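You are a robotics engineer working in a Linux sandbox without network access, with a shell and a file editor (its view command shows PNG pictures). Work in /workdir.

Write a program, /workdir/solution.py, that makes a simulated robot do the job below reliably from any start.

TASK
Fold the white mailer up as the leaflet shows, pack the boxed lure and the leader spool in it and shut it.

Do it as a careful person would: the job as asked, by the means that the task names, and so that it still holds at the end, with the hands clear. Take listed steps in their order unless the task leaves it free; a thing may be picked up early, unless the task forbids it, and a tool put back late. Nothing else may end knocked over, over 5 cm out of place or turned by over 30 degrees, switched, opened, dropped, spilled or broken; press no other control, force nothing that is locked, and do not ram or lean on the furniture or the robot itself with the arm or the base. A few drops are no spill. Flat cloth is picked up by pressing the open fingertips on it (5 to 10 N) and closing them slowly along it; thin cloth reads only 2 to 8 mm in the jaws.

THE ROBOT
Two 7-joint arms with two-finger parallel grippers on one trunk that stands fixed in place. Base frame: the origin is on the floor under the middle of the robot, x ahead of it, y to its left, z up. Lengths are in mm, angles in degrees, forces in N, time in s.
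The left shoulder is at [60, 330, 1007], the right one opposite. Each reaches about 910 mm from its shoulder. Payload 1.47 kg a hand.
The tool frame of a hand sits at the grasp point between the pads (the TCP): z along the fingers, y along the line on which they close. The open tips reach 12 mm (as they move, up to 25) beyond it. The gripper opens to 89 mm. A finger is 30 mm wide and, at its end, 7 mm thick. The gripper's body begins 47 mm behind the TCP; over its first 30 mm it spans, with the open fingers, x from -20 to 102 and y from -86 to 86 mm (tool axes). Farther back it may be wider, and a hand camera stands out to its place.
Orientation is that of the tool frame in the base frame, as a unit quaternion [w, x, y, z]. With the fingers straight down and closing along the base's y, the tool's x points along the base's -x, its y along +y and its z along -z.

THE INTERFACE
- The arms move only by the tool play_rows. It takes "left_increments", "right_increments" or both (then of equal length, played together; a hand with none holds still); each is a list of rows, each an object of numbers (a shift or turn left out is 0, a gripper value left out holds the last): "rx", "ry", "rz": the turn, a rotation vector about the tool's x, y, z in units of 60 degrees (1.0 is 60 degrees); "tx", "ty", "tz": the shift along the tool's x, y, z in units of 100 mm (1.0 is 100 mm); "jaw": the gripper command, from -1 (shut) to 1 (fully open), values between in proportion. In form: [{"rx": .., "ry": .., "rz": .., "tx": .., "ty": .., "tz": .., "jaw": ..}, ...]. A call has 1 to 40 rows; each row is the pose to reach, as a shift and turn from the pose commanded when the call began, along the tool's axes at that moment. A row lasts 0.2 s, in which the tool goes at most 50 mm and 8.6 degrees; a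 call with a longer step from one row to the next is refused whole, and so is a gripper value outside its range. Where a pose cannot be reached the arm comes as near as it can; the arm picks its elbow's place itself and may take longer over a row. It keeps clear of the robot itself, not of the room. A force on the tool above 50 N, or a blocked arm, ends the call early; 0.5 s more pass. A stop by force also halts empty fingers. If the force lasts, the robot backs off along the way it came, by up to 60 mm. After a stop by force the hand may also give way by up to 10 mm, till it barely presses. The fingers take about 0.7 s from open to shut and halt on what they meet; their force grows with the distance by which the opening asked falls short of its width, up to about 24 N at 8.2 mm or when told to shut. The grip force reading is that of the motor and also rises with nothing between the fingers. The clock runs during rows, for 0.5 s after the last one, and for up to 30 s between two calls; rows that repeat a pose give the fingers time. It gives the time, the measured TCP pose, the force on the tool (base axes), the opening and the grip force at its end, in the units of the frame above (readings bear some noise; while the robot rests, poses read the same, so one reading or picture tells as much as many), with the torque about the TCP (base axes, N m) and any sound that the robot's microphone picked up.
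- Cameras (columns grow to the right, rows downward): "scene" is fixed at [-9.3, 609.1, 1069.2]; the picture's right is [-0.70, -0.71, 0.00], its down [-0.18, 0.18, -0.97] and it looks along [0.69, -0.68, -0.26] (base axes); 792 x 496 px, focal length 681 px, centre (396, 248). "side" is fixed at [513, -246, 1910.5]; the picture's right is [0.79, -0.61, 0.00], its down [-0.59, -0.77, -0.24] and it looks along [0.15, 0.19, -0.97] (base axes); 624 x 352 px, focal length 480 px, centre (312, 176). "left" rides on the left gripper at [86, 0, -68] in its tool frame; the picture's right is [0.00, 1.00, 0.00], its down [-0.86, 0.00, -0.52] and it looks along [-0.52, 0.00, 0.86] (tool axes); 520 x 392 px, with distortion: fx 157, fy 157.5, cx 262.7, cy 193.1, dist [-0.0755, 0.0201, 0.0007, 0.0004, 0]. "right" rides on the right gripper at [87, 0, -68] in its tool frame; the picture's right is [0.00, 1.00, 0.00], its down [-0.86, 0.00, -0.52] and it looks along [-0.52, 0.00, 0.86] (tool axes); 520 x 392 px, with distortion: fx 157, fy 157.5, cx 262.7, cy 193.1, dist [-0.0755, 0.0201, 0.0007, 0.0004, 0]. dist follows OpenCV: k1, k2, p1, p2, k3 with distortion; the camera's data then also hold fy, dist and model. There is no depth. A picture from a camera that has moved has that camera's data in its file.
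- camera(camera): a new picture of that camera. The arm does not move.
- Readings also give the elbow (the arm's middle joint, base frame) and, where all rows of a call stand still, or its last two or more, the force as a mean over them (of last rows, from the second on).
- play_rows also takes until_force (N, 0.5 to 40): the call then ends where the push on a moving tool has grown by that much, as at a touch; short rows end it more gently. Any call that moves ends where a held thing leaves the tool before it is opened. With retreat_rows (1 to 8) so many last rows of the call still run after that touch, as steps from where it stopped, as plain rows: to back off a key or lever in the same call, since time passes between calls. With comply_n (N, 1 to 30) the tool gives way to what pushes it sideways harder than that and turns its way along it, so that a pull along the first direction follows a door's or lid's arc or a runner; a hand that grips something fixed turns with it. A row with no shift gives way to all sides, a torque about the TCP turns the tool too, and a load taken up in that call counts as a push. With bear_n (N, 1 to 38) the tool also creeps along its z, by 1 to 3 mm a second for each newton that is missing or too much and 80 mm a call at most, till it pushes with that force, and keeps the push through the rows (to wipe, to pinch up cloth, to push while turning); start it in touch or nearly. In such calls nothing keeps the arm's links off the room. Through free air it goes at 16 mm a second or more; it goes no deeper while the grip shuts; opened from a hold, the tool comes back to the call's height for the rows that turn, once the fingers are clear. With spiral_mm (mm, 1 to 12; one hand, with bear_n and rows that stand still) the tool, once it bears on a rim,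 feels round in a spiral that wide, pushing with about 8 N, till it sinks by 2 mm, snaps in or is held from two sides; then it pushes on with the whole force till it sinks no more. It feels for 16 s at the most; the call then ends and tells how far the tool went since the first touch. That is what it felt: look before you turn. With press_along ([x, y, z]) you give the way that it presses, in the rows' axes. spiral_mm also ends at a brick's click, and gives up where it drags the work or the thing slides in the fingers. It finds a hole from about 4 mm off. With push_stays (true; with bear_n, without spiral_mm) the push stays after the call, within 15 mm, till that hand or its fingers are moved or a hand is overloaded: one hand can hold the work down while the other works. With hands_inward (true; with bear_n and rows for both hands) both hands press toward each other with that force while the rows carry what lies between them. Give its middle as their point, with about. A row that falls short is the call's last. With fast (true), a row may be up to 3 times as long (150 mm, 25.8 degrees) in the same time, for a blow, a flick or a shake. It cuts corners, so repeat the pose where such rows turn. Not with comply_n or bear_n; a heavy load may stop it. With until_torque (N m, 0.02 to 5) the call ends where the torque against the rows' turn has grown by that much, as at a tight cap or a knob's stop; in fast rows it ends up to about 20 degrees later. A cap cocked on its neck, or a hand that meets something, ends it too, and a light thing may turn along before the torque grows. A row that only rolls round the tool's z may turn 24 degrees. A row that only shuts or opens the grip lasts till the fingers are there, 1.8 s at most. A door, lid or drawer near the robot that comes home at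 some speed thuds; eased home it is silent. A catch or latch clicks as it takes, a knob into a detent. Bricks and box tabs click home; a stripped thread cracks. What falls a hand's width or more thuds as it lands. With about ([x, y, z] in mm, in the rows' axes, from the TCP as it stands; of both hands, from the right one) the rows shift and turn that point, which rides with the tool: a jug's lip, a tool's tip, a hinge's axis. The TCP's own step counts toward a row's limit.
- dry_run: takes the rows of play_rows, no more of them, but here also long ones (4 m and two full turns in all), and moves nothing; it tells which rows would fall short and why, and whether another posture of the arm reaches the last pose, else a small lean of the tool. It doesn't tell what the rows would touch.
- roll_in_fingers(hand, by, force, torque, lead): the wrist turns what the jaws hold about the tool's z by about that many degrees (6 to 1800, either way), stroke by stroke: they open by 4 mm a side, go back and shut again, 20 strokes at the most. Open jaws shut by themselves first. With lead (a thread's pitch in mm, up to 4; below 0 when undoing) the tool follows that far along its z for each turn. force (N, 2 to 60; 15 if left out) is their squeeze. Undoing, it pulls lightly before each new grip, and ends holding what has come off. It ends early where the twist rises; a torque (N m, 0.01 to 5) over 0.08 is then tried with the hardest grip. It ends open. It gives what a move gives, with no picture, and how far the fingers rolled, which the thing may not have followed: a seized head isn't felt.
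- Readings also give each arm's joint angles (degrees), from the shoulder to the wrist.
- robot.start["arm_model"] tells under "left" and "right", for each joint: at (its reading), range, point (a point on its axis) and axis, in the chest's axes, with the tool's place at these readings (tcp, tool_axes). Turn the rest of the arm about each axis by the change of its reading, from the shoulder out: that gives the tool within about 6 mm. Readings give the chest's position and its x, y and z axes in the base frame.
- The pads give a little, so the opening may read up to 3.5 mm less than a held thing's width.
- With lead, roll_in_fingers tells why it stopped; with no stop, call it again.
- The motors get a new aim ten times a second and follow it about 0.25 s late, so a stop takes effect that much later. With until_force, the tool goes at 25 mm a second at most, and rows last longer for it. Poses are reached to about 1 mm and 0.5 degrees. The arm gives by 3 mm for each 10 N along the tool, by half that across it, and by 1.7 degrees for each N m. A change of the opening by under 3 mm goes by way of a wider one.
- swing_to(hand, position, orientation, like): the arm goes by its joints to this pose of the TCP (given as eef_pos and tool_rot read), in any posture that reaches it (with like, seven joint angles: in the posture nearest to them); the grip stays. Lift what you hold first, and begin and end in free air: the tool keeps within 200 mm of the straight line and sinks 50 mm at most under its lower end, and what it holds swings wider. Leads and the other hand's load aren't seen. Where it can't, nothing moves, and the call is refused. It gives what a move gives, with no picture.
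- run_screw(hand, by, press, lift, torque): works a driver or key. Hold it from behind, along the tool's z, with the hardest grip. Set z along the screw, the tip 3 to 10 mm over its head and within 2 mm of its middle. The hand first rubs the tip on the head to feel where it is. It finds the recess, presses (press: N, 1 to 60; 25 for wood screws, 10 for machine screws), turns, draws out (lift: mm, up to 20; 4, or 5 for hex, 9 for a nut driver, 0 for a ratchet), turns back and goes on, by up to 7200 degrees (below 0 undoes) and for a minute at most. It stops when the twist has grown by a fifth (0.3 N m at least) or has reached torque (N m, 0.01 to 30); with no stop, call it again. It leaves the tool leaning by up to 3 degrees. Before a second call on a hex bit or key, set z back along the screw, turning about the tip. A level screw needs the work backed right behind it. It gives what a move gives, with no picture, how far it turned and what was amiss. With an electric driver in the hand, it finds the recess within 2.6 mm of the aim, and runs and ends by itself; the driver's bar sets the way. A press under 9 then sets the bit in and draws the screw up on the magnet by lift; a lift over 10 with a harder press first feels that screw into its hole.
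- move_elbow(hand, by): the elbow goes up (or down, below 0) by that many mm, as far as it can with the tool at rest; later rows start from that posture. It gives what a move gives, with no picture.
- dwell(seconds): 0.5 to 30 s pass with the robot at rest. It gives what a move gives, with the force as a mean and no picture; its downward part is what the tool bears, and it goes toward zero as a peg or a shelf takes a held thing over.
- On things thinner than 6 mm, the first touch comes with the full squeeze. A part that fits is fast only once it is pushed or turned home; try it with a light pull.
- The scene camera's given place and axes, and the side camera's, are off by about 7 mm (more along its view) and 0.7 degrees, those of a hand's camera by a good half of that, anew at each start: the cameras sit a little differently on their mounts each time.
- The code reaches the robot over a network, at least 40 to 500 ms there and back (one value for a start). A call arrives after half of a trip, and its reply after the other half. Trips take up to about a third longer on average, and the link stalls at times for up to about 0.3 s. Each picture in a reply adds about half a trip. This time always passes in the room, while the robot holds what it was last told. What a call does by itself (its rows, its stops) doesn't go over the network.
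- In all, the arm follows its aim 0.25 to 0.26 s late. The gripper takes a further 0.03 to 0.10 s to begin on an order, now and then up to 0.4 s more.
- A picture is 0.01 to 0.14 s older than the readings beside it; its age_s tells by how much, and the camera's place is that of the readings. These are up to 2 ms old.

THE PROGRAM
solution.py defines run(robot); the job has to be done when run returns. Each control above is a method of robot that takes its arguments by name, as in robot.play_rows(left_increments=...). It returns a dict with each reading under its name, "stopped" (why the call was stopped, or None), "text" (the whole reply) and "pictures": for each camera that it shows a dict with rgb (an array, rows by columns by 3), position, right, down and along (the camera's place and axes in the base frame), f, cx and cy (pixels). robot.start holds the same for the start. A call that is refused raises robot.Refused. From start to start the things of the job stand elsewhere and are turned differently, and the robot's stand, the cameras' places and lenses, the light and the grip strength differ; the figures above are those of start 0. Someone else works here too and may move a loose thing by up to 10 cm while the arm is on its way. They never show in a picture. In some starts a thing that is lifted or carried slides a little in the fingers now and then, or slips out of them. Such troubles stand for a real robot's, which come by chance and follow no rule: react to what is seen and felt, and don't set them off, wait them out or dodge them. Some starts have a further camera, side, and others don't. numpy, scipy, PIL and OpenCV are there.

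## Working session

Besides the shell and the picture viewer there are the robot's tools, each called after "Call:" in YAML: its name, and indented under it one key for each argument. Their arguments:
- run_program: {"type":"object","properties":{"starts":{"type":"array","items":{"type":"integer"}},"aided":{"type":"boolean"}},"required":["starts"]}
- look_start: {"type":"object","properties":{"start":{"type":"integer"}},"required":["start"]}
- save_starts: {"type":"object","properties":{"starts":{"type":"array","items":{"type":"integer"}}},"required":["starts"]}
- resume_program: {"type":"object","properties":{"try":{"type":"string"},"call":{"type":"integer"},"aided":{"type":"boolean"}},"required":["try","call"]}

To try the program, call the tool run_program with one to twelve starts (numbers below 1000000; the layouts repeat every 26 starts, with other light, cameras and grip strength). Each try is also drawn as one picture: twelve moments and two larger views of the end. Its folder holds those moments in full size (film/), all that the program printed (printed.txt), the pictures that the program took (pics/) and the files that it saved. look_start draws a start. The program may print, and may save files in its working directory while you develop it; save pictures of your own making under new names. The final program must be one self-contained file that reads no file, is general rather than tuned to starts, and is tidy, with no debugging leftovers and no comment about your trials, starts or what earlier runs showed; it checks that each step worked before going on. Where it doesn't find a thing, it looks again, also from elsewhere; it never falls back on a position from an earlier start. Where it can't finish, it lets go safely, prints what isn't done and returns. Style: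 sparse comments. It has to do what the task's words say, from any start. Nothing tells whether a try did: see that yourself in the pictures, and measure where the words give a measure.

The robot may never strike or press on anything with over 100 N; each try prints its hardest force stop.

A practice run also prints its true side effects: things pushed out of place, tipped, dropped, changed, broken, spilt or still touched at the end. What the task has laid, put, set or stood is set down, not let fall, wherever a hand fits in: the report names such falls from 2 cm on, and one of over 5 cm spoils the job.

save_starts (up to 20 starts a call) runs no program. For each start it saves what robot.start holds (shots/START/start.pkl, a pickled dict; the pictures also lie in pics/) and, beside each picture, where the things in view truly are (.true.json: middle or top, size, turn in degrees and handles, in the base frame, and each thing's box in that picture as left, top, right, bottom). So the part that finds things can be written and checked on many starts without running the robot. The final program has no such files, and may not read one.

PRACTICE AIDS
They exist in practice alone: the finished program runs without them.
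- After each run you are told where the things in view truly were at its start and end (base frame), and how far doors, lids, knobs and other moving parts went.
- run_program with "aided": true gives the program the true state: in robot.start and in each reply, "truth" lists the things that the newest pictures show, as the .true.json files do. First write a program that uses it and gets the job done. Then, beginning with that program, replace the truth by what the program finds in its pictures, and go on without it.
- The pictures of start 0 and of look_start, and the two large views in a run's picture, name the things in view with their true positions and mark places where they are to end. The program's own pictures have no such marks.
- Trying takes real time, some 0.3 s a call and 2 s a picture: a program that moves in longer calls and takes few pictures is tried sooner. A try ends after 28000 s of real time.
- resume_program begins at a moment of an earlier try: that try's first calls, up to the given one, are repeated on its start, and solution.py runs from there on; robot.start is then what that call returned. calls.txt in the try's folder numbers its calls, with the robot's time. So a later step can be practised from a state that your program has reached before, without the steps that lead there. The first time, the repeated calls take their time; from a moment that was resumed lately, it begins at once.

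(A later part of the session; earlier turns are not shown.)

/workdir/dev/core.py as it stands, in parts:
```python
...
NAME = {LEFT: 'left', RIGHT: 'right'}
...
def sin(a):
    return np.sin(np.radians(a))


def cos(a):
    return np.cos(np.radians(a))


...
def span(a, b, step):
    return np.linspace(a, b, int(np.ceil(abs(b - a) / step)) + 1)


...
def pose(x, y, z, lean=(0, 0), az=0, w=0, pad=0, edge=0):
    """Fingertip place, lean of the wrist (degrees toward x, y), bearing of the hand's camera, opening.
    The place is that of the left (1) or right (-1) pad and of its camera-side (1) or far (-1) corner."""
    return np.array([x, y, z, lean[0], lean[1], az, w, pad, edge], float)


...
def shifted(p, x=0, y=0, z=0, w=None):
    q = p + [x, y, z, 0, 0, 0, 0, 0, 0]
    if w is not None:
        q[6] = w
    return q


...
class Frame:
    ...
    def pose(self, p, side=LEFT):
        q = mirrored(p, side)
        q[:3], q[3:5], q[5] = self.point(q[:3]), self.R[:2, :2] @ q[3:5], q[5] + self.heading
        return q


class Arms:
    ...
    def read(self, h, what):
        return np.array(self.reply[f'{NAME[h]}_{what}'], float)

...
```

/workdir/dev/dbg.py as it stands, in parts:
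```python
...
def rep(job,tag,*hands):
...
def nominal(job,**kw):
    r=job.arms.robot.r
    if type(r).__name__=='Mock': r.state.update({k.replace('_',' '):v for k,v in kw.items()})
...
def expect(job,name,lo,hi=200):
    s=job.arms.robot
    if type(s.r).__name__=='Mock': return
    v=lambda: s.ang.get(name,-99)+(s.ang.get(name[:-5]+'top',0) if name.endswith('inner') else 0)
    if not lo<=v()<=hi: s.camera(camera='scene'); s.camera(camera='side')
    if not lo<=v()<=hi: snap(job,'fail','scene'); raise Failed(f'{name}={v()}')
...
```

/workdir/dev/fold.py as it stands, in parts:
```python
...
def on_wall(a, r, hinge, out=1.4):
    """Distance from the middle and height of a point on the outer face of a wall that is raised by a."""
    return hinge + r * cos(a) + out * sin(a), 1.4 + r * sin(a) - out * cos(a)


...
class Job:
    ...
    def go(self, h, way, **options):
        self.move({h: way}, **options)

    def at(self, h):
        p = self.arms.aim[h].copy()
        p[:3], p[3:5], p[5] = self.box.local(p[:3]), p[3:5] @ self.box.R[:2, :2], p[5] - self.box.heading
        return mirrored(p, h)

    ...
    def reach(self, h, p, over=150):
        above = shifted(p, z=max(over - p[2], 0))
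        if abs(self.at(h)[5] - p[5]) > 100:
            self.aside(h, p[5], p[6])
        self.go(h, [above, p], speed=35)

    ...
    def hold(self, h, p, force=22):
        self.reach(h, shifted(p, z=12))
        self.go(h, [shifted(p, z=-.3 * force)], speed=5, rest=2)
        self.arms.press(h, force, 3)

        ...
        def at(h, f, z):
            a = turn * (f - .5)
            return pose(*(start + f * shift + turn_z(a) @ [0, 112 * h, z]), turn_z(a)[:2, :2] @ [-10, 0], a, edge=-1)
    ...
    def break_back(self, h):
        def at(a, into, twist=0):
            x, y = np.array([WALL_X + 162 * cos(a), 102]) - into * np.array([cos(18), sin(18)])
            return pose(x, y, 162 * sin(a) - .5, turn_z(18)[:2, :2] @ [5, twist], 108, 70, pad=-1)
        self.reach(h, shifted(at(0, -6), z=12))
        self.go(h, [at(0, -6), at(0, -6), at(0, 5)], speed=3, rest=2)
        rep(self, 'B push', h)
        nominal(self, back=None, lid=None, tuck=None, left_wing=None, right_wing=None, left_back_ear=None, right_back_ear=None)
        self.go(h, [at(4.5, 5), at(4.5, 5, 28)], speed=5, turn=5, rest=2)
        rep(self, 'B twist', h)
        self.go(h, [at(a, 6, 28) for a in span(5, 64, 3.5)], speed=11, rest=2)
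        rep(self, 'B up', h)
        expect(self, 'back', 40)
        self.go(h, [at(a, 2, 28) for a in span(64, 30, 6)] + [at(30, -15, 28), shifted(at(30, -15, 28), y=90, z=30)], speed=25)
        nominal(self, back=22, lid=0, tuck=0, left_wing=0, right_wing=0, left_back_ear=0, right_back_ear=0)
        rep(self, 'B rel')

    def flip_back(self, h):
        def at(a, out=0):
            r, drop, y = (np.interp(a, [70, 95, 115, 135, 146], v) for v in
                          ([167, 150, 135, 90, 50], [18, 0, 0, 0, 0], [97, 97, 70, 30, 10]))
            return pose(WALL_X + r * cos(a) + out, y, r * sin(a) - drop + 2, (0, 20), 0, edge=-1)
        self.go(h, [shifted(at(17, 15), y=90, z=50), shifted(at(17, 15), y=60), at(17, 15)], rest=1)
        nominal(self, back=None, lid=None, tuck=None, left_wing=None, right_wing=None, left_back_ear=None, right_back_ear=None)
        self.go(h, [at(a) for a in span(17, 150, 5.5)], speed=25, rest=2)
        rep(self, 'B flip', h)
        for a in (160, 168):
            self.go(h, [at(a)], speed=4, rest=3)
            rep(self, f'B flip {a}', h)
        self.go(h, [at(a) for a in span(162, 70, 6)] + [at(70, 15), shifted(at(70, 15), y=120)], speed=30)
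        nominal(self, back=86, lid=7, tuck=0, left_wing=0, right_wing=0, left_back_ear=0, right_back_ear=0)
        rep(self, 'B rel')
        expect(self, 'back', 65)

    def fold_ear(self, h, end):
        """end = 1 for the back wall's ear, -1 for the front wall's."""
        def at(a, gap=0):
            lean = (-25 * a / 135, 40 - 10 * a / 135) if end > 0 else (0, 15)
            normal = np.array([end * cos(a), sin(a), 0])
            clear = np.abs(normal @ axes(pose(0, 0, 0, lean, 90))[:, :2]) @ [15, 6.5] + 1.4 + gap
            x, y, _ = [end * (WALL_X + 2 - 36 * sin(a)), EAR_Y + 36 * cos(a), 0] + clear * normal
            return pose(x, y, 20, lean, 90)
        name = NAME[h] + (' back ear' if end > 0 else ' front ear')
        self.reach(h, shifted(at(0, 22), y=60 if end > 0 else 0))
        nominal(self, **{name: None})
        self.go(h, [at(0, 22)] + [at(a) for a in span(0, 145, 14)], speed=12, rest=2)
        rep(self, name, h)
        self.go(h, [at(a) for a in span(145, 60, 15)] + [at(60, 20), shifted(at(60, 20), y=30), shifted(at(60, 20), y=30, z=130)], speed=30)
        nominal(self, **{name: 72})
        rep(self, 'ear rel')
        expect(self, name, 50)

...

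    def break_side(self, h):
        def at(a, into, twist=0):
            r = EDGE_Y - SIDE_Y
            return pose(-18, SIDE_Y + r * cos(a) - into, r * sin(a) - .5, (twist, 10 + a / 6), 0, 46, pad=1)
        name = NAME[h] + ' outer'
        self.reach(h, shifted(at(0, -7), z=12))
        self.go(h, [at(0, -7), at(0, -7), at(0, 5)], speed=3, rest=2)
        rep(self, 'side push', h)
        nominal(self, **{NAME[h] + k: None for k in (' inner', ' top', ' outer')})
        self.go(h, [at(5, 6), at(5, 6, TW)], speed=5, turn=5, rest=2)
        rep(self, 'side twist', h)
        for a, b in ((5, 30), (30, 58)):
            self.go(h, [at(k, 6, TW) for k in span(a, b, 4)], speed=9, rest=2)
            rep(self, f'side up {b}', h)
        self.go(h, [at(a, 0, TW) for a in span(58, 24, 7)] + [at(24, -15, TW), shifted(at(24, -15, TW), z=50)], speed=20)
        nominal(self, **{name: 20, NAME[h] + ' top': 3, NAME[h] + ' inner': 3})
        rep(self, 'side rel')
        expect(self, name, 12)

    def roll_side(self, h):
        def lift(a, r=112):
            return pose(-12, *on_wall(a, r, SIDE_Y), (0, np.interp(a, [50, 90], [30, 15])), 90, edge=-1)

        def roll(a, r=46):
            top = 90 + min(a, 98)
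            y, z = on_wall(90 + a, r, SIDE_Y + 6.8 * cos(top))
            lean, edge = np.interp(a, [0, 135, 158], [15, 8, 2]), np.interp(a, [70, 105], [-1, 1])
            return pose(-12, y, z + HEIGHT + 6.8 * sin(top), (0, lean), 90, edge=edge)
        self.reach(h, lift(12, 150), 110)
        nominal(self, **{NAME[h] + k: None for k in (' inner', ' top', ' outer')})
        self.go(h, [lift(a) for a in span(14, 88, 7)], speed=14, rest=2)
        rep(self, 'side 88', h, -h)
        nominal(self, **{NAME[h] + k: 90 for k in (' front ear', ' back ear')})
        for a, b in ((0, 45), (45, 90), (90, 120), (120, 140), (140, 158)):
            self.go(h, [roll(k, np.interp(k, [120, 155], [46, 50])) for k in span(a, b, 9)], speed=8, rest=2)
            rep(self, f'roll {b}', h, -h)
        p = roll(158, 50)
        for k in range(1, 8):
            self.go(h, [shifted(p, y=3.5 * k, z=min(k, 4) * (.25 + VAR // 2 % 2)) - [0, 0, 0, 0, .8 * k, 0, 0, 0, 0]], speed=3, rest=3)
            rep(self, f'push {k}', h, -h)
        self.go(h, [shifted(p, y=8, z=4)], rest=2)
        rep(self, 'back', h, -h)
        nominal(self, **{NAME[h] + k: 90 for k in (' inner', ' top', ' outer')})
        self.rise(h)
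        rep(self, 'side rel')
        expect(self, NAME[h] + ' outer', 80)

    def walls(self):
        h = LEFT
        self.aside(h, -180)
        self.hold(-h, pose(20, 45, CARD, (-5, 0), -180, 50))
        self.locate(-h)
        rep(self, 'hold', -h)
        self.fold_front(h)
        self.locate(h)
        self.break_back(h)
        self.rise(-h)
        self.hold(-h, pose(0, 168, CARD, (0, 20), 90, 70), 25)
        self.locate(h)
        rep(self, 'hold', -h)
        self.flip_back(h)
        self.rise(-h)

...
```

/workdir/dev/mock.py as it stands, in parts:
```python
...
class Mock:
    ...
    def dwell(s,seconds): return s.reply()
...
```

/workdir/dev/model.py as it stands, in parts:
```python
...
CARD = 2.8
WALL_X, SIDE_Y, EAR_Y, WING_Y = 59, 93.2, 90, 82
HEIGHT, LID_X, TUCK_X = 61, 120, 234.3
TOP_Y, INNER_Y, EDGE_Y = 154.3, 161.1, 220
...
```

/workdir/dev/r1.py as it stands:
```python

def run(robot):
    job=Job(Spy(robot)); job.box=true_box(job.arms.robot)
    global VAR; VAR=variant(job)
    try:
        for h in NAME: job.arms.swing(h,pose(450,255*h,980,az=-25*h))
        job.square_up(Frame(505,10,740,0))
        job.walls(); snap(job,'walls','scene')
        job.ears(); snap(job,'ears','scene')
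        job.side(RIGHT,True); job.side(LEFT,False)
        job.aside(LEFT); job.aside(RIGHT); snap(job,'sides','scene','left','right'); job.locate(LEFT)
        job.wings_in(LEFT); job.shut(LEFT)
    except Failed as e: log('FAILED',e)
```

Call:
run_program:
  starts: [23,13]
  aided: true

```text
start 23: the program ran to its end; ended at 208 s after 91 calls; force stops 0; side effects: mailer front is still touched; picture: runs/040_start23/film.png
truly, at the start (base frame, mm): white mailer middle [572.0, 48.0, 741.0], turned -94.0 degrees; boxed lure middle [781.0, 262.0, 749.0], turned 99.0 degrees; white mailer inside top [576.0, 47.0, 743.0], turned -94.0 degrees; leader spool middle [652.0, -338.0, 748.0], turned 86.0 degrees; white mailer right inner wall middle [557.0, -143.0, 741.0], turned to 0.0 degrees (shut 90.0, open 0.0); white mailer right wall top middle [559.0, -110.0, 741.0], turned to 0.0 degrees (shut 90.0, open 0.0); white mailer right outer wall middle [562.0, -76.0, 741.0], turned to -0.0 degrees (shut 90.0, open 0.0); white mailer right back ear middle [651.0, -75.0, 741.0], turned to 0.0 degrees (shut 90.0, open 0.0); white mailer right front ear middle [475.0, -61.0, 741.0], turned to -0.0 degrees (shut 90.0, open 0.0); white mailer right lid wing middle [741.0, -70.0, 741.0], turned to 0.0 degrees (shut 90.0, open 0.0); white mailer back wall middle [661.0, 41.0, 741.0], turned to -0.0 degrees (shut 90.0, open 0.0); white mailer front wall middle [483.0, 55.0, 741.0], turned to 0.0 degrees (shut 90.0, open 0.0); white mailer lid middle [749.0, 34.0, 741.0], turned to -0.0 degrees (shut 90.0, open 0.0)
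truly, at the end (base frame, mm): white mailer middle [600.0, 11.0, 741.0], turned -90.0 degrees; boxed lure middle [781.0, 262.0, 749.0], turned 99.0 degrees; white mailer inside top [604.0, 11.0, 743.0], turned -90.0 degrees; leader spool middle [652.0, -338.0, 748.0], turned 86.0 degrees; white mailer front wall middle [541.0, 11.0, 772.0], turned to 89.7 degrees (shut 90.0, open 0.0); white mailer left front ear middle [566.0, 107.0, 771.0], turned to 76.9 degrees (shut 90.0, open 0.0); white mailer left outer wall middle [600.0, 135.0, 742.0], turned to 0.1 degrees (shut 90.0, open 0.0); white mailer left back ear middle [641.0, 109.0, 776.0], turned to 70.8 degrees (shut 90.0, open 0.0); white mailer right inner wall middle [600.0, -180.0, 747.0], turned to -1.5 degrees (shut 90.0, open 0.0); white mailer right wall top middle [600.0, -147.0, 744.0], turned to 6.0 degrees (shut 90.0, open 0.0); white mailer back wall middle [666.0, 11.0, 771.0], turned to 77.0 degrees (shut 90.0, open 0.0); white mailer left wall top middle [600.0, 169.0, 742.0], turned to 0.1 degrees (shut 90.0, open 0.0); white mailer right lid wing middle [685.0, -94.0, 858.0], turned to 0.0 degrees (shut 90.0, open 0.0); white mailer right front ear middle [566.0, -85.0, 771.0], turned to 76.6 degrees (shut 90.0, open 0.0); white mailer right outer wall middle [600.0, -113.0, 742.0], turned to 1.5 degrees (shut 90.0, open 0.0); white mailer right back ear middle [641.0, -87.0, 776.0], turned to 71.9 degrees (shut 90.0, open 0.0)
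truly, parts that move: white mailer right inner wall turns from 90 (shut) to 0 (open) degrees: 0 at the start, -1.6 to 13.8 on the way, -1.5 at the end; white mailer right wall top turns from 90 (shut) to 0 (open) degrees: 0 at the start, -0.7 to 15.4 on the way, 6 at the end; white mailer right outer wall turns from 90 (shut) to 0 (open) degrees: -0 at the start, -0 to 14.5 on the way, 1.5 at the end; white mailer right back ear turns from 90 (shut) to 0 (open) degrees: 0 at the start, -27.9 to 138.7 on the way, 71.9 at the end; white mailer right front ear turns from 90 (shut) to 0 (open) degrees: -0 at the start, -19.5 to 147.3 on the way, 76.6 at the end; white mailer right lid wing turns from 90 (shut) to 0 (open) degrees: 0 at the start, 0 to 0 on the way, 0 at the end; white mailer back wall turns from 90 (shut) to 0 (open) degrees: -0 at the start, -0 to 149.1 on the way, 77 at the end; white mailer front wall turns from 90 (shut) to 0 (open) degrees: 0 at the start, 0 to 143.8 on the way, 89.7 at the end

start 13: the program ran to its end; ended at 207 s after 95 calls; force stops 0; side effects: mailer front is still touched; picture: runs/040_start13/film.png
truly, at the start (base frame, mm): white mailer middle [567.0, 23.0, 741.0], turned -93.0 degrees; boxed lure middle [791.0, 298.0, 749.0], turned -120.0 degrees; white mailer inside top [571.0, 23.0, 743.0], turned -93.0 degrees; leader spool middle [745.0, -188.0, 748.0], turned -41.0 degrees
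truly, at the end (base frame, mm): white mailer middle [600.0, 10.0, 742.0], turned -90.0 degrees; boxed lure middle [791.0, 298.0, 749.0], turned -120.0 degrees; white mailer inside top [604.0, 10.0, 743.0], turned -90.0 degrees; leader spool middle [745.0, -188.0, 748.0], turned -41.0 degrees; white mailer front wall middle [541.0, 10.0, 772.0], turned to 89.6 degrees (shut 90.0, open 0.0); white mailer left front ear middle [566.0, 106.0, 771.0], turned to 77.2 degrees (shut 90.0, open 0.0); white mailer left outer wall middle [600.0, 134.0, 742.0], turned to 0.0 degrees (shut 90.0, open 0.0); white mailer left back ear middle [641.0, 108.0, 776.0], turned to 73.0 degrees (shut 90.0, open 0.0); white mailer right inner wall middle [600.0, -180.0, 751.0], turned to -1.5 degrees (shut 90.0, open 0.0); white mailer right wall top middle [600.0, -148.0, 746.0], turned to 6.5 degrees (shut 90.0, open 0.0); white mailer back wall middle [666.0, 10.0, 771.0], turned to 76.5 degrees (shut 90.0, open 0.0); white mailer left wall top middle [600.0, 168.0, 742.0], turned to 0.5 degrees (shut 90.0, open 0.0); white mailer right lid wing middle [686.0, -94.0, 858.0], turned to 0.0 degrees (shut 90.0, open 0.0); white mailer right front ear middle [566.0, -86.0, 771.0], turned to 76.9 degrees (shut 90.0, open 0.0); white mailer right outer wall middle [600.0, -114.0, 743.0], turned to 3.4 degrees (shut 90.0, open 0.0); white mailer right back ear middle [642.0, -89.0, 776.0], turned to 70.3 degrees (shut 90.0, open 0.0)
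truly, parts that move: white mailer left front ear turns from 90 (shut) to 0 (open) degrees: -0 at the start, -16.6 to 148.4 on the way, 77.2 at the end; white mailer left inner wall turns from 90 (shut) to 0 (open) degrees: 0 at the start, 0 to 0 on the way, 0 at the end; white mailer left wall top turns from 90 (shut) to 0 (open) degrees: 0 at the start, 0 to 0.5 on the way, 0.5 at the end; white mailer left outer wall turns from 90 (shut) to 0 (open) degrees: -0 at the start, -0 to 0.1 on the way, 0 at the end; white mailer front wall turns from 90 (shut) to 0 (open) degrees: 0 at the start, 0 to 142.6 on the way, 89.6 at the end; white mailer left back ear turns from 90 (shut) to 0 (open) degrees: 0 at the start, -26.8 to 140.2 on the way, 73 at the end; white mailer back wall turns from 90 (shut) to 0 (open) degrees: -0 at the start, -0 to 148.6 on the way, 76.5 at the end; white mailer left lid wing turns from 90 (shut) to 0 (open) degrees: 0 at the start, -0.3 to 7.3 on the way, 1.2 at the end
```

```bash
cd /workdir; ./lg 30 23; ./lg 7 13; tail -12 runs/040*23/calls.txt
```

```text
== runs/040_start23
[7] squared:
[17] hold: rF[-3.2 -3.  21.4] w52
[19] F up: lF[-1.9  1.  -3. ] w0 F=46
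[20] F flip: lF[-8.9  2.1  9.9] w0 rfe=-19 F=144 lfe=-19
[21] F rel: rfe=-6 F=74 lfe=-6
[26] B push: lF[5.5 1.1 0. ] w71
[27] B twist: lF[ 2.8  1.2 -0.1] w71 B=3 L=3
[28] B up: lF[1.5 0.6 0.3] w70 B=57 L=12 lw=7
[29] B rel: B=22 L=0 lw=1
[38] hold: rF[-3.8  0.4 24.7] w73 M[498, 3, 742, 0, 0]
[40] B flip: lF[ 3.6  3.1 12.3] w0 rbe=-8 B=141 lbe=-8
[41] B flip 160: lF[ 3.4  4.1 18.8] w0 rbe=-19 B=146 lbe=-19
[42] B flip 168: lF[ 2.5  3.9 24.4] w0 rbe=-28 B=149 lbe=-28
[43] B rel: rbe=-11 B=82 lbe=-11
[52] pinch F: rF[-1.9 -0.4 11.8] w4 B=79 F=90
[55] left back ear: lF[-0.3  0.5  0.3] w0 lbe=136 M[498, -1, 741, -1, 0]
[56] ear rel: lbe=71
[58] left front ear: lF[ 0.7  0.6 -0.1] w0 lfe=148
[59] ear rel: lfe=77
[67] pinch F: lF[-0.7  1.4  9.3] w3 B=76 M[498, 1, 741, 0, 0]
[70] right back ear: rF[-0.3 -0.3 -0.2] w0 rbe=139 B=80 M[499, 3, 741, 0, 0]
[71] ear rel: rbe=72 B=78
[73] right front ear: rF[ 0.8 -0.1 -0.2] w0 rfe=147 M[499, 1, 742, 0, 0]
[74] ear rel: rfe=77
[84] side push: rF[ 0.4 -6.9  2.5] w47 M[599, 11, 741, 0, 0]
[85] side twist: rF[ 0.8 -5.3  0.8] w47 ri=4 rt=4 M[600, 13, 741, 0, 0]
[86] side up 30: rF[ 1.2 -2.5  0.1] w46 ri=14 rt=15 ro=14
[87] side up 58: rF[-0.1 -0.  -0. ] w46 ri=-2 rt=6 ro=2
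[88] side rel: M[600, 11, 742, 0, 0]
FAILED right outer=1.5
== runs/040_start13
[78] ear rel: rfe=77 M[507, 9, 741, -1, 0]
[88] side push: rF[ 0.1 -6.1  1.6] w47 M[600, 10, 741, 0, 0]
[89] side twist: rF[-0.5 -4.6  0.8] w47 ri=4 rt=4 M[600, 12, 741, 0, 0]
[90] side up 30: rF[ 0.3 -2.5  0.1] w46 ro=15 ri=14 rt=16
[91] side up 58: rF[ 0.   0.4 -0.1] w46 ro=3 ri=-2 rt=6
[92] side rel: M[600, 10, 742, 0, 0]
FAILED right outer=3.4
80 191.3 s play_rows
81 192.1 s swing_to
82 192.2 s camera
83 194.6 s play_rows
84 197.4 s play_rows
85 200.0 s play_rows
86 202.6 s play_rows
87 205.2 s play_rows
88 207.8 s play_rows
89 207.8 s camera
90 208.0 s camera
91 208.1 s camera
```

```bash
cd /workdir/dev; python3 - <<'E'
s=open('fold.py').read()
a=s.index("    def break_side(self, h):"); b=s.index("        p = roll(158, 50)")
s=s[:a]+'''    def break_side(self, h):
        def walk(a, into, twist=0):
            return pose(-15, TOP_Y + 6.8 * cos(a / 2) + 58.9 * cos(a) - into, 6.8 * sin(a / 2) + 58.9 * sin(a) - .5,
                        (twist, 10), 0, 46, pad=1)

        def lift(a, w=0):
            return pose(-15, SIDE_Y + HEIGHT * cos(a) + 9, HEIGHT * sin(a) + 35, (8, 10), 0, w, pad=1)
        name = NAME[h] + ' outer'
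        self.reach(h, shifted(walk(0, -7), z=12))
        self.go(h, [walk(0, -7), walk(0, -7), walk(0, 5)], speed=3, rest=2)
        rep(self, 'side push', h)
        nominal(self, **{NAME[h] + k: None for k in (' inner', ' top', ' outer')})
        self.go(h, [walk(10, 6), walk(10, 6, 25)], speed=5, turn=5, rest=2)
        self.go(h, [walk(a, 6, 25) for a in span(10, 70, 6)], speed=7, rest=2)
        rep(self, 'side walk', h)
        self.go(h, [lift(4, 46), lift(4)], speed=8, rest=3)
        rep(self, 'side pinch', h)
        self.go(h, [lift(a) for a in span(4, 60, 6)], speed=7, rest=2)
        rep(self, 'side lift', h, -h)
        self.go(h, [lift(a) for a in span(60, 28, 8)] + [shifted(lift(28, 30), y=10)] * 2, speed=10)
        self.go(h, [shifted(lift(28, 46), y=25, z=45), shifted(lift(28, 46), y=50, z=65)])
        nominal(self, **{name: 25, NAME[h] + ' top': 35, NAME[h] + ' inner': 5})
        rep(self, 'side rel')
        expect(self, name, 15)

    def roll_side(self, h):
        def lift(a, r=54):
            return pose(-12, *on_wall(a, r, SIDE_Y), (0, 35), 90, edge=-1)

        def roll(a, r):
            y, z = on_wall(90 + a, r, SIDE_Y - 6.7)
            return pose(-12, y, z + HEIGHT - .8, (0, np.interp(a, [135, 158], [7, 2])), 90, edge=1)
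        self.reach(h, lift(9, 110), 110)
        nominal(self, **{NAME[h] + k: None for k in (' inner', ' top', ' outer')})
        self.go(h, [lift(12, 64)] + [lift(a) for a in span(22, 91, 9)], speed=10, rest=3)
        rep(self, 'side 90', h, -h)
        nominal(self, **{NAME[h] + k: 90 for k in (' front ear', ' back ear')})
        for y, z, lean, edge in ((95, 65, 35, -1), (94, 64.7, 25, 0), (93, 64.5, 8, .5), (84, 64, 7, 1)):
            self.go(h, [pose(-12, y, z, (0, lean), 90, edge=edge)], speed=5, turn=5, rest=2)
            rep(self, f'over {lean}', h, -h)
        for a, r in ((105, 12), (120, 24), (140, 38), (158, 50)):
            self.go(h, [roll(a, r)], speed=6, rest=2)
            rep(self, f'roll {a}', h, -h)
'''+s[b:]
s=s.replace("TW = 25\n\n\n","")
s=s.replace("""            rep(self, f'B flip {a}', h)
""","""            rep(self, f'B flip {a}', h)
        self.arms.robot.dwell(seconds=6)
""").replace("for a in (160, 168):","for a in (169,):")
s=s.replace("self.hold(-h, pose(20, 45, CARD, (-5, 0), -180, 50))","self.hold(-h, pose(20, 45, CARD, (5, 0), -180, 50))")
open('fold.py','w').write(s)
E
./mk fold.py shut.py r1.py; timeout 200 python3 mock.py "(505,10,740,0)" 2>&1 | sed -n 2,26p | cut -c1-200
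```

```text
F flip: l.sing=5 HANDS=29
F rel: l.sing=5 HANDS=29
B push: l.stretch=42
hold: r.link-table=11
B flip: r.link-table=11 l.stretch=50
B flip 169: r.link-table=11
B rel: r.link-table=11
left back ear: l.link-lw=6
ear rel: l.link-lw=5
right back ear: r.link-rw=6
ear rel: r.link-rw=5
side walk: r.body-rw=-1
side walk: l.body-lw=-1
T broken: r.stretch=36
wing rolled: l.body-T=5
steady: r.tip-ro=0 r.tip-ri=-1 r.tip-rfe=-0 r.back-T=2 r.tip-rbe=1
wings rel: r.back-T=2 r.tip-rfe=-0 r.tip-rbe=1 r.tip-ro=0 r.tip-ri=-1
before shut: r.back-T=2 r.tip-rfe=-0 r.tip-rbe=1 r.tip-ro=0 r.tip-ri=-1 l.sing=11
tuck 50: r.back-T=2 r.tip-rfe=-0 r.tip-rbe=1 r.tip-ro=0 r.tip-ri=-1
tuck 80: r.tip-rfe=-0 r.tip-rbe=1 r.tip-ro=0 r.tip-ri=-1
tuck 112: r.tip-rfe=-0 r.tip-rbe=1 r.tip-ro=0 r.tip-ri=-1
across: r.tip-rfe=-0 r.tip-rbe=1 r.tip-ro=0 r.tip-ri=-1
lid 62: r.tip-rfe=-0 r.tip-rbe=1 r.tip-ro=0 r.tip-ri=-1
lid 69: r.tip-rfe=-0 r.tip-rbe=1 r.tip-ro=0 r.tip-ri=-1
tuck rel: r.tip-rfe=-0 r.tip-rbe=1 r.tip-ro=0 r.tip-ri=-1
```

```bash
cd /workdir/dev; sed -i 's/walk(a, 6, 25) for a in span(10, 70, 6)/walk(a, 6, np.interp(a, [35, 70], [25, 12])) for a in span(10, 70, 6)/' fold.py; ./mk fold.py shut.py r1.py
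```

```text
(no output)
```

Call:
run_program:
  starts: [23,13]
  aided: true

```text
start 23: the program ran to its end; ended at 144 s after 58 calls; force stops 0; side effects: mailer front is still touched; picture: runs/041_start23/film.png
truly, at the start (base frame, mm): white mailer middle [572.0, 48.0, 741.0], turned -94.0 degrees; boxed lure middle [781.0, 262.0, 749.0], turned 99.0 degrees; white mailer inside top [576.0, 47.0, 743.0], turned -94.0 degrees; leader spool middle [652.0, -338.0, 748.0], turned 86.0 degrees; white mailer right inner wall middle [557.0, -143.0, 741.0], turned to 0.0 degrees (shut 90.0, open 0.0); white mailer right wall top middle [559.0, -110.0, 741.0], turned to 0.0 degrees (shut 90.0, open 0.0); white mailer right outer wall middle [562.0, -76.0, 741.0], turned to -0.0 degrees (shut 90.0, open 0.0); white mailer right back ear middle [651.0, -75.0, 741.0], turned to 0.0 degrees (shut 90.0, open 0.0); white mailer right front ear middle [475.0, -61.0, 741.0], turned to -0.0 degrees (shut 90.0, open 0.0); white mailer right lid wing middle [741.0, -70.0, 741.0], turned to 0.0 degrees (shut 90.0, open 0.0); white mailer back wall middle [661.0, 41.0, 741.0], turned to -0.0 degrees (shut 90.0, open 0.0); white mailer front wall middle [483.0, 55.0, 741.0], turned to 0.0 degrees (shut 90.0, open 0.0); white mailer lid middle [749.0, 34.0, 741.0], turned to -0.0 degrees (shut 90.0, open 0.0)
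truly, at the end (base frame, mm): white mailer middle [500.0, 1.0, 741.0], turned -91.0 degrees; boxed lure middle [781.0, 262.0, 749.0], turned 99.0 degrees; white mailer inside top [504.0, 1.0, 743.0], turned -91.0 degrees; leader spool middle [652.0, -338.0, 748.0], turned 86.0 degrees; white mailer front wall middle [441.0, 2.0, 772.0], turned to 90.0 degrees (shut 90.0, open 0.0); white mailer right front ear middle [437.0, -114.0, 771.0], turned to -3.7 degrees (shut 90.0, open 0.0); white mailer left lid wing middle [554.0, 105.0, 861.0], turned to 0.6 degrees (shut 90.0, open 0.0); white mailer right outer wall middle [498.0, -123.0, 742.0], turned to 0.1 degrees (shut 90.0, open 0.0); white mailer back wall middle [557.0, 0.0, 772.0], turned to 92.7 degrees (shut 90.0, open 0.0); white mailer lid middle [553.0, 0.0, 860.0], turned to 0.2 degrees (shut 90.0, open 0.0); white mailer right wall top middle [497.0, -157.0, 742.0], turned to -0.4 degrees (shut 90.0, open 0.0); white mailer right lid wing middle [551.0, -104.0, 861.0], turned to 0.0 degrees (shut 90.0, open 0.0); white mailer right back ear middle [570.0, -112.0, 771.0], turned to -32.4 degrees (shut 90.0, open 0.0); white mailer left back ear middle [573.0, 112.0, 771.0], turned to -32.7 degrees (shut 90.0, open 0.0); white mailer left front ear middle [441.0, 118.0, 771.0], turned to -3.7 degrees (shut 90.0, open 0.0); white mailer right inner wall middle [497.0, -190.0, 742.0], turned to 0.4 degrees (shut 90.0, open 0.0)
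truly, parts that move: white mailer right inner wall turns from 90 (shut) to 0 (open) degrees: 0 at the start, 0 to 0.9 on the way, 0.4 at the end; white mailer right wall top turns from 90 (shut) to 0 (open) degrees: 0 at the start, -0.8 to 0.2 on the way, -0.4 at the end; white mailer right outer wall turns from 90 (shut) to 0 (open) degrees: -0 at the start, -0 to 0.6 on the way, 0.1 at the end; white mailer right back ear turns from 90 (shut) to 0 (open) degrees: 0 at the start, -68.6 to 0.1 on the way, -32.4 at the end; white mailer right front ear turns from 90 (shut) to 0 (open) degrees: -0 at the start, -17.1 to -0 on the way, -3.7 at the end; white mailer right lid wing turns from 90 (shut) to 0 (open) degrees: 0 at the start, 0 to 0 on the way, 0 at the end; white mailer back wall turns from 90 (shut) to 0 (open) degrees: -0 at the start, -0 to 159.7 on the way, 92.7 at the end; white mailer front wall turns from 90 (shut) to 0 (open) degrees: 0 at the start, 0 to 142.9 on the way, 90 at the end

start 13: the program ran to its end; ended at 148 s after 63 calls; force stops 0; side effects: mailer front is still touched; picture: runs/041_start13/film.png
truly, at the start (base frame, mm): white mailer middle [567.0, 23.0, 741.0], turned -93.0 degrees; boxed lure middle [791.0, 298.0, 749.0], turned -120.0 degrees; white mailer inside top [571.0, 23.0, 743.0], turned -93.0 degrees; leader spool middle [745.0, -188.0, 748.0], turned -41.0 degrees
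truly, at the end (base frame, mm): white mailer middle [509.0, 7.0, 741.0], turned -93.0 degrees; boxed lure middle [791.0, 298.0, 749.0], turned -120.0 degrees; white mailer inside top [513.0, 7.0, 743.0], turned -93.0 degrees; leader spool middle [745.0, -188.0, 748.0], turned -41.0 degrees; white mailer front wall middle [450.0, 10.0, 772.0], turned to 89.9 degrees (shut 90.0, open 0.0); white mailer right front ear middle [444.0, -106.0, 771.0], turned to -0.7 degrees (shut 90.0, open 0.0); white mailer left lid wing middle [566.0, 109.0, 861.0], turned to 0.5 degrees (shut 90.0, open 0.0); white mailer right outer wall middle [503.0, -117.0, 742.0], turned to 0.1 degrees (shut 90.0, open 0.0); white mailer back wall middle [566.0, 4.0, 772.0], turned to 93.1 degrees (shut 90.0, open 0.0); white mailer lid middle [561.0, 5.0, 860.0], turned to 0.5 degrees (shut 90.0, open 0.0); white mailer right lid wing middle [556.0, -100.0, 861.0], turned to 0.0 degrees (shut 90.0, open 0.0); white mailer right back ear middle [576.0, -107.0, 771.0], turned to -35.9 degrees (shut 90.0, open 0.0); white mailer left back ear middle [587.0, 114.0, 772.0], turned to -36.3 degrees (shut 90.0, open 0.0); white mailer left front ear middle [455.0, 126.0, 771.0], turned to -0.7 degrees (shut 90.0, open 0.0); white mailer right inner wall middle [499.0, -184.0, 742.0], turned to 0.4 degrees (shut 90.0, open 0.0); white mailer left inner wall middle [518.0, 198.0, 742.0], turned to -0.0 degrees (shut 90.0, open 0.0)
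truly, parts that move: white mailer left front ear turns from 90 (shut) to 0 (open) degrees: -0 at the start, -12.4 to -0 on the way, -0.7 at the end; white mailer left inner wall turns from 90 (shut) to 0 (open) degrees: 0 at the start, 0 to 0 on the way, -0 at the end; white mailer left wall top turns from 90 (shut) to 0 (open) degrees: 0 at the start, 0 to 0.3 on the way, 0.2 at the end; white mailer left outer wall turns from 90 (shut) to 0 (open) degrees: -0 at the start, -0 to 0.2 on the way, 0 at the end; white mailer front wall turns from 90 (shut) to 0 (open) degrees: 0 at the start, 0 to 140.9 on the way, 89.9 at the end; white mailer left back ear turns from 90 (shut) to 0 (open) degrees: 0 at the start, -71.9 to 0 on the way, -36.3 at the end; white mailer back wall turns from 90 (shut) to 0 (open) degrees: -0 at the start, -0 to 160.6 on the way, 93.1 at the end; white mailer left lid wing turns from 90 (shut) to 0 (open) degrees: 0 at the start, 0 to 7.4 on the way, 0.5 at the end
```

```bash
cd /workdir/dev; ../lg 8 23; python3 - <<'E'
s=open('fold.py').read()
s=s.replace("""        for a in (169,):
            self.go(h, [at(a)], speed=4, rest=3)
            rep(self, f'B flip {a}', h)
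        self.arms.robot.dwell(seconds=6)
""","""        self.go(h, [at(163)], speed=4, rest=28)
        rep(self, f'B flip', h)
""")
s=s.replace("""        self.reach(h, shifted(at(0, 22), y=60 if end > 0 else 0))""","""        first = -25 if end > 0 else -5
        self.reach(h, shifted(at(first, 20), y=60 if end > 0 else 0))""")
s=s.replace("[at(0, 22)] + [at(a) for a in span(0, 145, 14)]","[at(first, 20)] + [at(a) for a in span(first, 145, 14)]")
s=s.replace("left_wing=0, right_wing=0, left_back_ear=0, right_back_ear=0)\n        rep(self, 'B rel')\n        expect(self, 'back', 65)","left_wing=0, right_wing=0, left_back_ear=-33, right_back_ear=-33)\n        rep(self, 'B rel')\n        expect(self, 'back', 65)")
open('fold.py','w').write(s)
E
./mk fold.py shut.py r1.py; timeout 200 python3 mock.py "(505,10,740,0)" 2>&1 | sed -n 6,16p | cut -c1-200
```

```text
== runs/041_start23
[38] hold: rF[-3.5  1.  24.9] w73 M[500, 4, 742, -1, 0]
[40] B flip: lF[ 2.9  2.7 12.6] w0 rbe=-8 B=141 lbe=-8
[41] B flip 169: lF[ 3.6  4.  26.1] w0 rbe=-23 B=147 lbe=-23
[43] B rel: rbe=-32 B=94 F=64 lbe=-32
[51] pinch F: rF[-2.7 -1.  11.8] w3 B=90 F=90 M[499, 1, 741, -1, 0]
[54] left back ear: lF[-0.1  0.2 -0.1] w0 B=93
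[55] ear rel:
FAILED left back ear=-32.7
B flip: r.link-table=11 l.stretch=50
B flip: r.link-table=11
B rel: r.link-table=11
left back ear: l.link-lw=6
ear rel: l.link-lw=5
right back ear: r.link-rw=6
ear rel: r.link-rw=5
T broken: r.stretch=36
wing rolled: l.body-T=5
steady: r.tip-ro=0 r.tip-ri=-1 r.tip-rfe=-0 r.back-T=2 r.tip-rbe=1
wings rel: r.back-T=2 r.tip-rfe=-0 r.tip-rbe=1 r.tip-ro=0 r.tip-ri=-1
```

Call:
run_program:
  starts: [23,13]
  aided: true

```text
start 23: the program ran to its end; ended at 442 s after 198 calls; force stops 0; side effects: none; picture: runs/042_start23/film.png
truly, at the start (base frame, mm): white mailer middle [572.0, 48.0, 741.0], turned -94.0 degrees; boxed lure middle [781.0, 262.0, 749.0], turned 99.0 degrees; white mailer inside top [576.0, 47.0, 743.0], turned -94.0 degrees; leader spool middle [652.0, -338.0, 748.0], turned 86.0 degrees; white mailer right inner wall middle [557.0, -143.0, 741.0], turned to 0.0 degrees (shut 90.0, open 0.0); white mailer right wall top middle [559.0, -110.0, 741.0], turned to 0.0 degrees (shut 90.0, open 0.0); white mailer right outer wall middle [562.0, -76.0, 741.0], turned to -0.0 degrees (shut 90.0, open 0.0); white mailer right back ear middle [651.0, -75.0, 741.0], turned to 0.0 degrees (shut 90.0, open 0.0); white mailer right front ear middle [475.0, -61.0, 741.0], turned to -0.0 degrees (shut 90.0, open 0.0); white mailer right lid wing middle [741.0, -70.0, 741.0], turned to 0.0 degrees (shut 90.0, open 0.0); white mailer back wall middle [661.0, 41.0, 741.0], turned to -0.0 degrees (shut 90.0, open 0.0); white mailer front wall middle [483.0, 55.0, 741.0], turned to 0.0 degrees (shut 90.0, open 0.0); white mailer lid middle [749.0, 34.0, 741.0], turned to -0.0 degrees (shut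 90.0, open 0.0)
truly, at the end (base frame, mm): white mailer middle [525.0, 47.0, 741.0], turned -125.0 degrees; boxed lure middle [781.0, 262.0, 749.0], turned 99.0 degrees; white mailer inside top [528.0, 45.0, 743.0], turned -125.0 degrees; leader spool middle [652.0, -338.0, 748.0], turned 86.0 degrees; white mailer right lid wing middle [523.0, -79.0, 860.0], turned to 6.5 degrees (shut 90.0, open 0.0); white mailer tuck flap middle [586.0, 4.0, 943.0], turned to 1.2 degrees (shut 90.0, open 0.0); white mailer lid middle [585.0, 5.0, 859.0], turned to 11.2 degrees (shut 90.0, open 0.0); white mailer right back ear middle [503.0, -56.0, 775.0], turned to 74.6 degrees (shut 90.0, open 0.0); white mailer right inner wall middle [459.0, -47.0, 809.0], turned to 69.0 degrees (shut 90.0, open 0.0); white mailer back wall middle [579.0, 9.0, 771.0], turned to 77.6 degrees (shut 90.0, open 0.0); white mailer left lid wing middle [620.0, 91.0, 860.0], turned to 68.5 degrees (shut 90.0, open 0.0); white mailer right wall top middle [446.0, -66.0, 788.0], turned to 28.6 degrees (shut 90.0, open 0.0); white mailer right outer wall middle [459.0, -47.0, 763.0], turned to 44.5 degrees (shut 90.0, open 0.0); white mailer right front ear middle [435.0, -7.0, 777.0], turned to 76.3 degrees (shut 90.0, open 0.0); white mailer left front ear middle [546.0, 149.0, 777.0], turned to 77.5 degrees (shut 90.0, open 0.0); white mailer left back ear middle [613.0, 102.0, 776.0], turned to 77.1 degrees (shut 90.0, open 0.0)
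truly, parts that move: white mailer right inner wall turns from 90 (shut) to 0 (open) degrees: 0 at the start, 0 to 121.7 on the way, 69 at the end; white mailer right wall top turns from 90 (shut) to 0 (open) degrees: 0 at the start, -0.7 to 57.2 on the way, 28.6 at the end; white mailer right outer wall turns from 90 (shut) to 0 (open) degrees: -0 at the start, -0 to 90.6 on the way, 44.5 at the end; white mailer right back ear turns from 90 (shut) to 0 (open) degrees: 0 at the start, -40.5 to 142.9 on the way, 74.6 at the end; white mailer right front ear turns from 90 (shut) to 0 (open) degrees: -0 at the start, -16.4 to 147.4 on the way, 76.3 at the end; white mailer right lid wing turns from 90 (shut) to 0 (open) degrees: 0 at the start, 0 to 19.2 on the way, 6.5 at the end; white mailer back wall turns from 90 (shut) to 0 (open) degrees: -0 at the start, -0 to 151.8 on the way, 77.6 at the end; white mailer front wall turns from 90 (shut) to 0 (open) degrees: 0 at the start, 0 to 142.6 on the way, 74.2 at the end

start 13: the program ran to its end; ended at 439 s after 204 calls; force stops 0; side effects: none; picture: runs/042_start13/film.png
truly, at the start (base frame, mm): white mailer middle [567.0, 23.0, 741.0], turned -93.0 degrees; boxed lure middle [791.0, 298.0, 749.0], turned -120.0 degrees; white mailer inside top [571.0, 23.0, 743.0], turned -93.0 degrees; leader spool middle [745.0, -188.0, 748.0], turned -41.0 degrees
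truly, at the end (base frame, mm): white mailer middle [512.0, 70.0, 741.0], turned -79.0 degrees; boxed lure middle [791.0, 298.0, 749.0], turned -120.0 degrees; white mailer inside top [516.0, 71.0, 743.0], turned -79.0 degrees; leader spool middle [745.0, -188.0, 748.0], turned -41.0 degrees; white mailer right lid wing middle [561.0, -26.0, 844.0], turned to -10.0 degrees (shut 90.0, open 0.0); white mailer right inner wall middle [537.0, -51.0, 800.0], turned to 71.9 degrees (shut 90.0, open 0.0); white mailer right wall top middle [541.0, -73.0, 778.0], turned to 36.9 degrees (shut 90.0, open 0.0); white mailer right back ear middle [570.0, -18.0, 774.0], turned to 72.6 degrees (shut 90.0, open 0.0); white mailer left lid wing middle [506.0, 165.0, 827.0], turned to 57.8 degrees (shut 90.0, open 0.0); white mailer right outer wall middle [536.0, -47.0, 758.0], turned to 32.8 degrees (shut 90.0, open 0.0); white mailer left inner wall middle [483.0, 214.0, 795.0], turned to 63.6 degrees (shut 90.0, open 0.0); white mailer right front ear middle [487.0, -34.0, 778.0], turned to 74.9 degrees (shut 90.0, open 0.0); white mailer lid middle [538.0, 75.0, 841.0], turned to 56.3 degrees (shut 90.0, open 0.0); white mailer tuck flap middle [480.0, 63.0, 900.0], turned to -5.3 degrees (shut 90.0, open 0.0); white mailer left wall top middle [482.0, 220.0, 764.0], turned to 24.8 degrees (shut 90.0, open 0.0); white mailer left front ear middle [449.0, 154.0, 778.0], turned to 78.2 degrees (shut 90.0, open 0.0)
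truly, parts that move: white mailer left front ear turns from 90 (shut) to 0 (open) degrees: -0 at the start, -13.5 to 149.2 on the way, 78.2 at the end; white mailer left inner wall turns from 90 (shut) to 0 (open) degrees: 0 at the start, 0 to 115.5 on the way, 63.6 at the end; white mailer left wall top turns from 90 (shut) to 0 (open) degrees: 0 at the start, 0 to 56.1 on the way, 24.8 at the end; white mailer left outer wall turns from 90 (shut) to 0 (open) degrees: -0 at the start, -0 to 91.1 on the way, 13 at the end; white mailer front wall turns from 90 (shut) to 0 (open) degrees: 0 at the start, 0 to 141.4 on the way, 69.2 at the end; white mailer left back ear turns from 90 (shut) to 0 (open) degrees: 0 at the start, -34.5 to 142.8 on the way, 57.1 at the end; white mailer back wall turns from 90 (shut) to 0 (open) degrees: -0 at the start, -0 to 150.1 on the way, 84.6 at the end; white mailer left lid wing turns from 90 (shut) to 0 (open) degrees: 0 at the start, -2.2 to 113.2 on the way, 57.8 at the end
```

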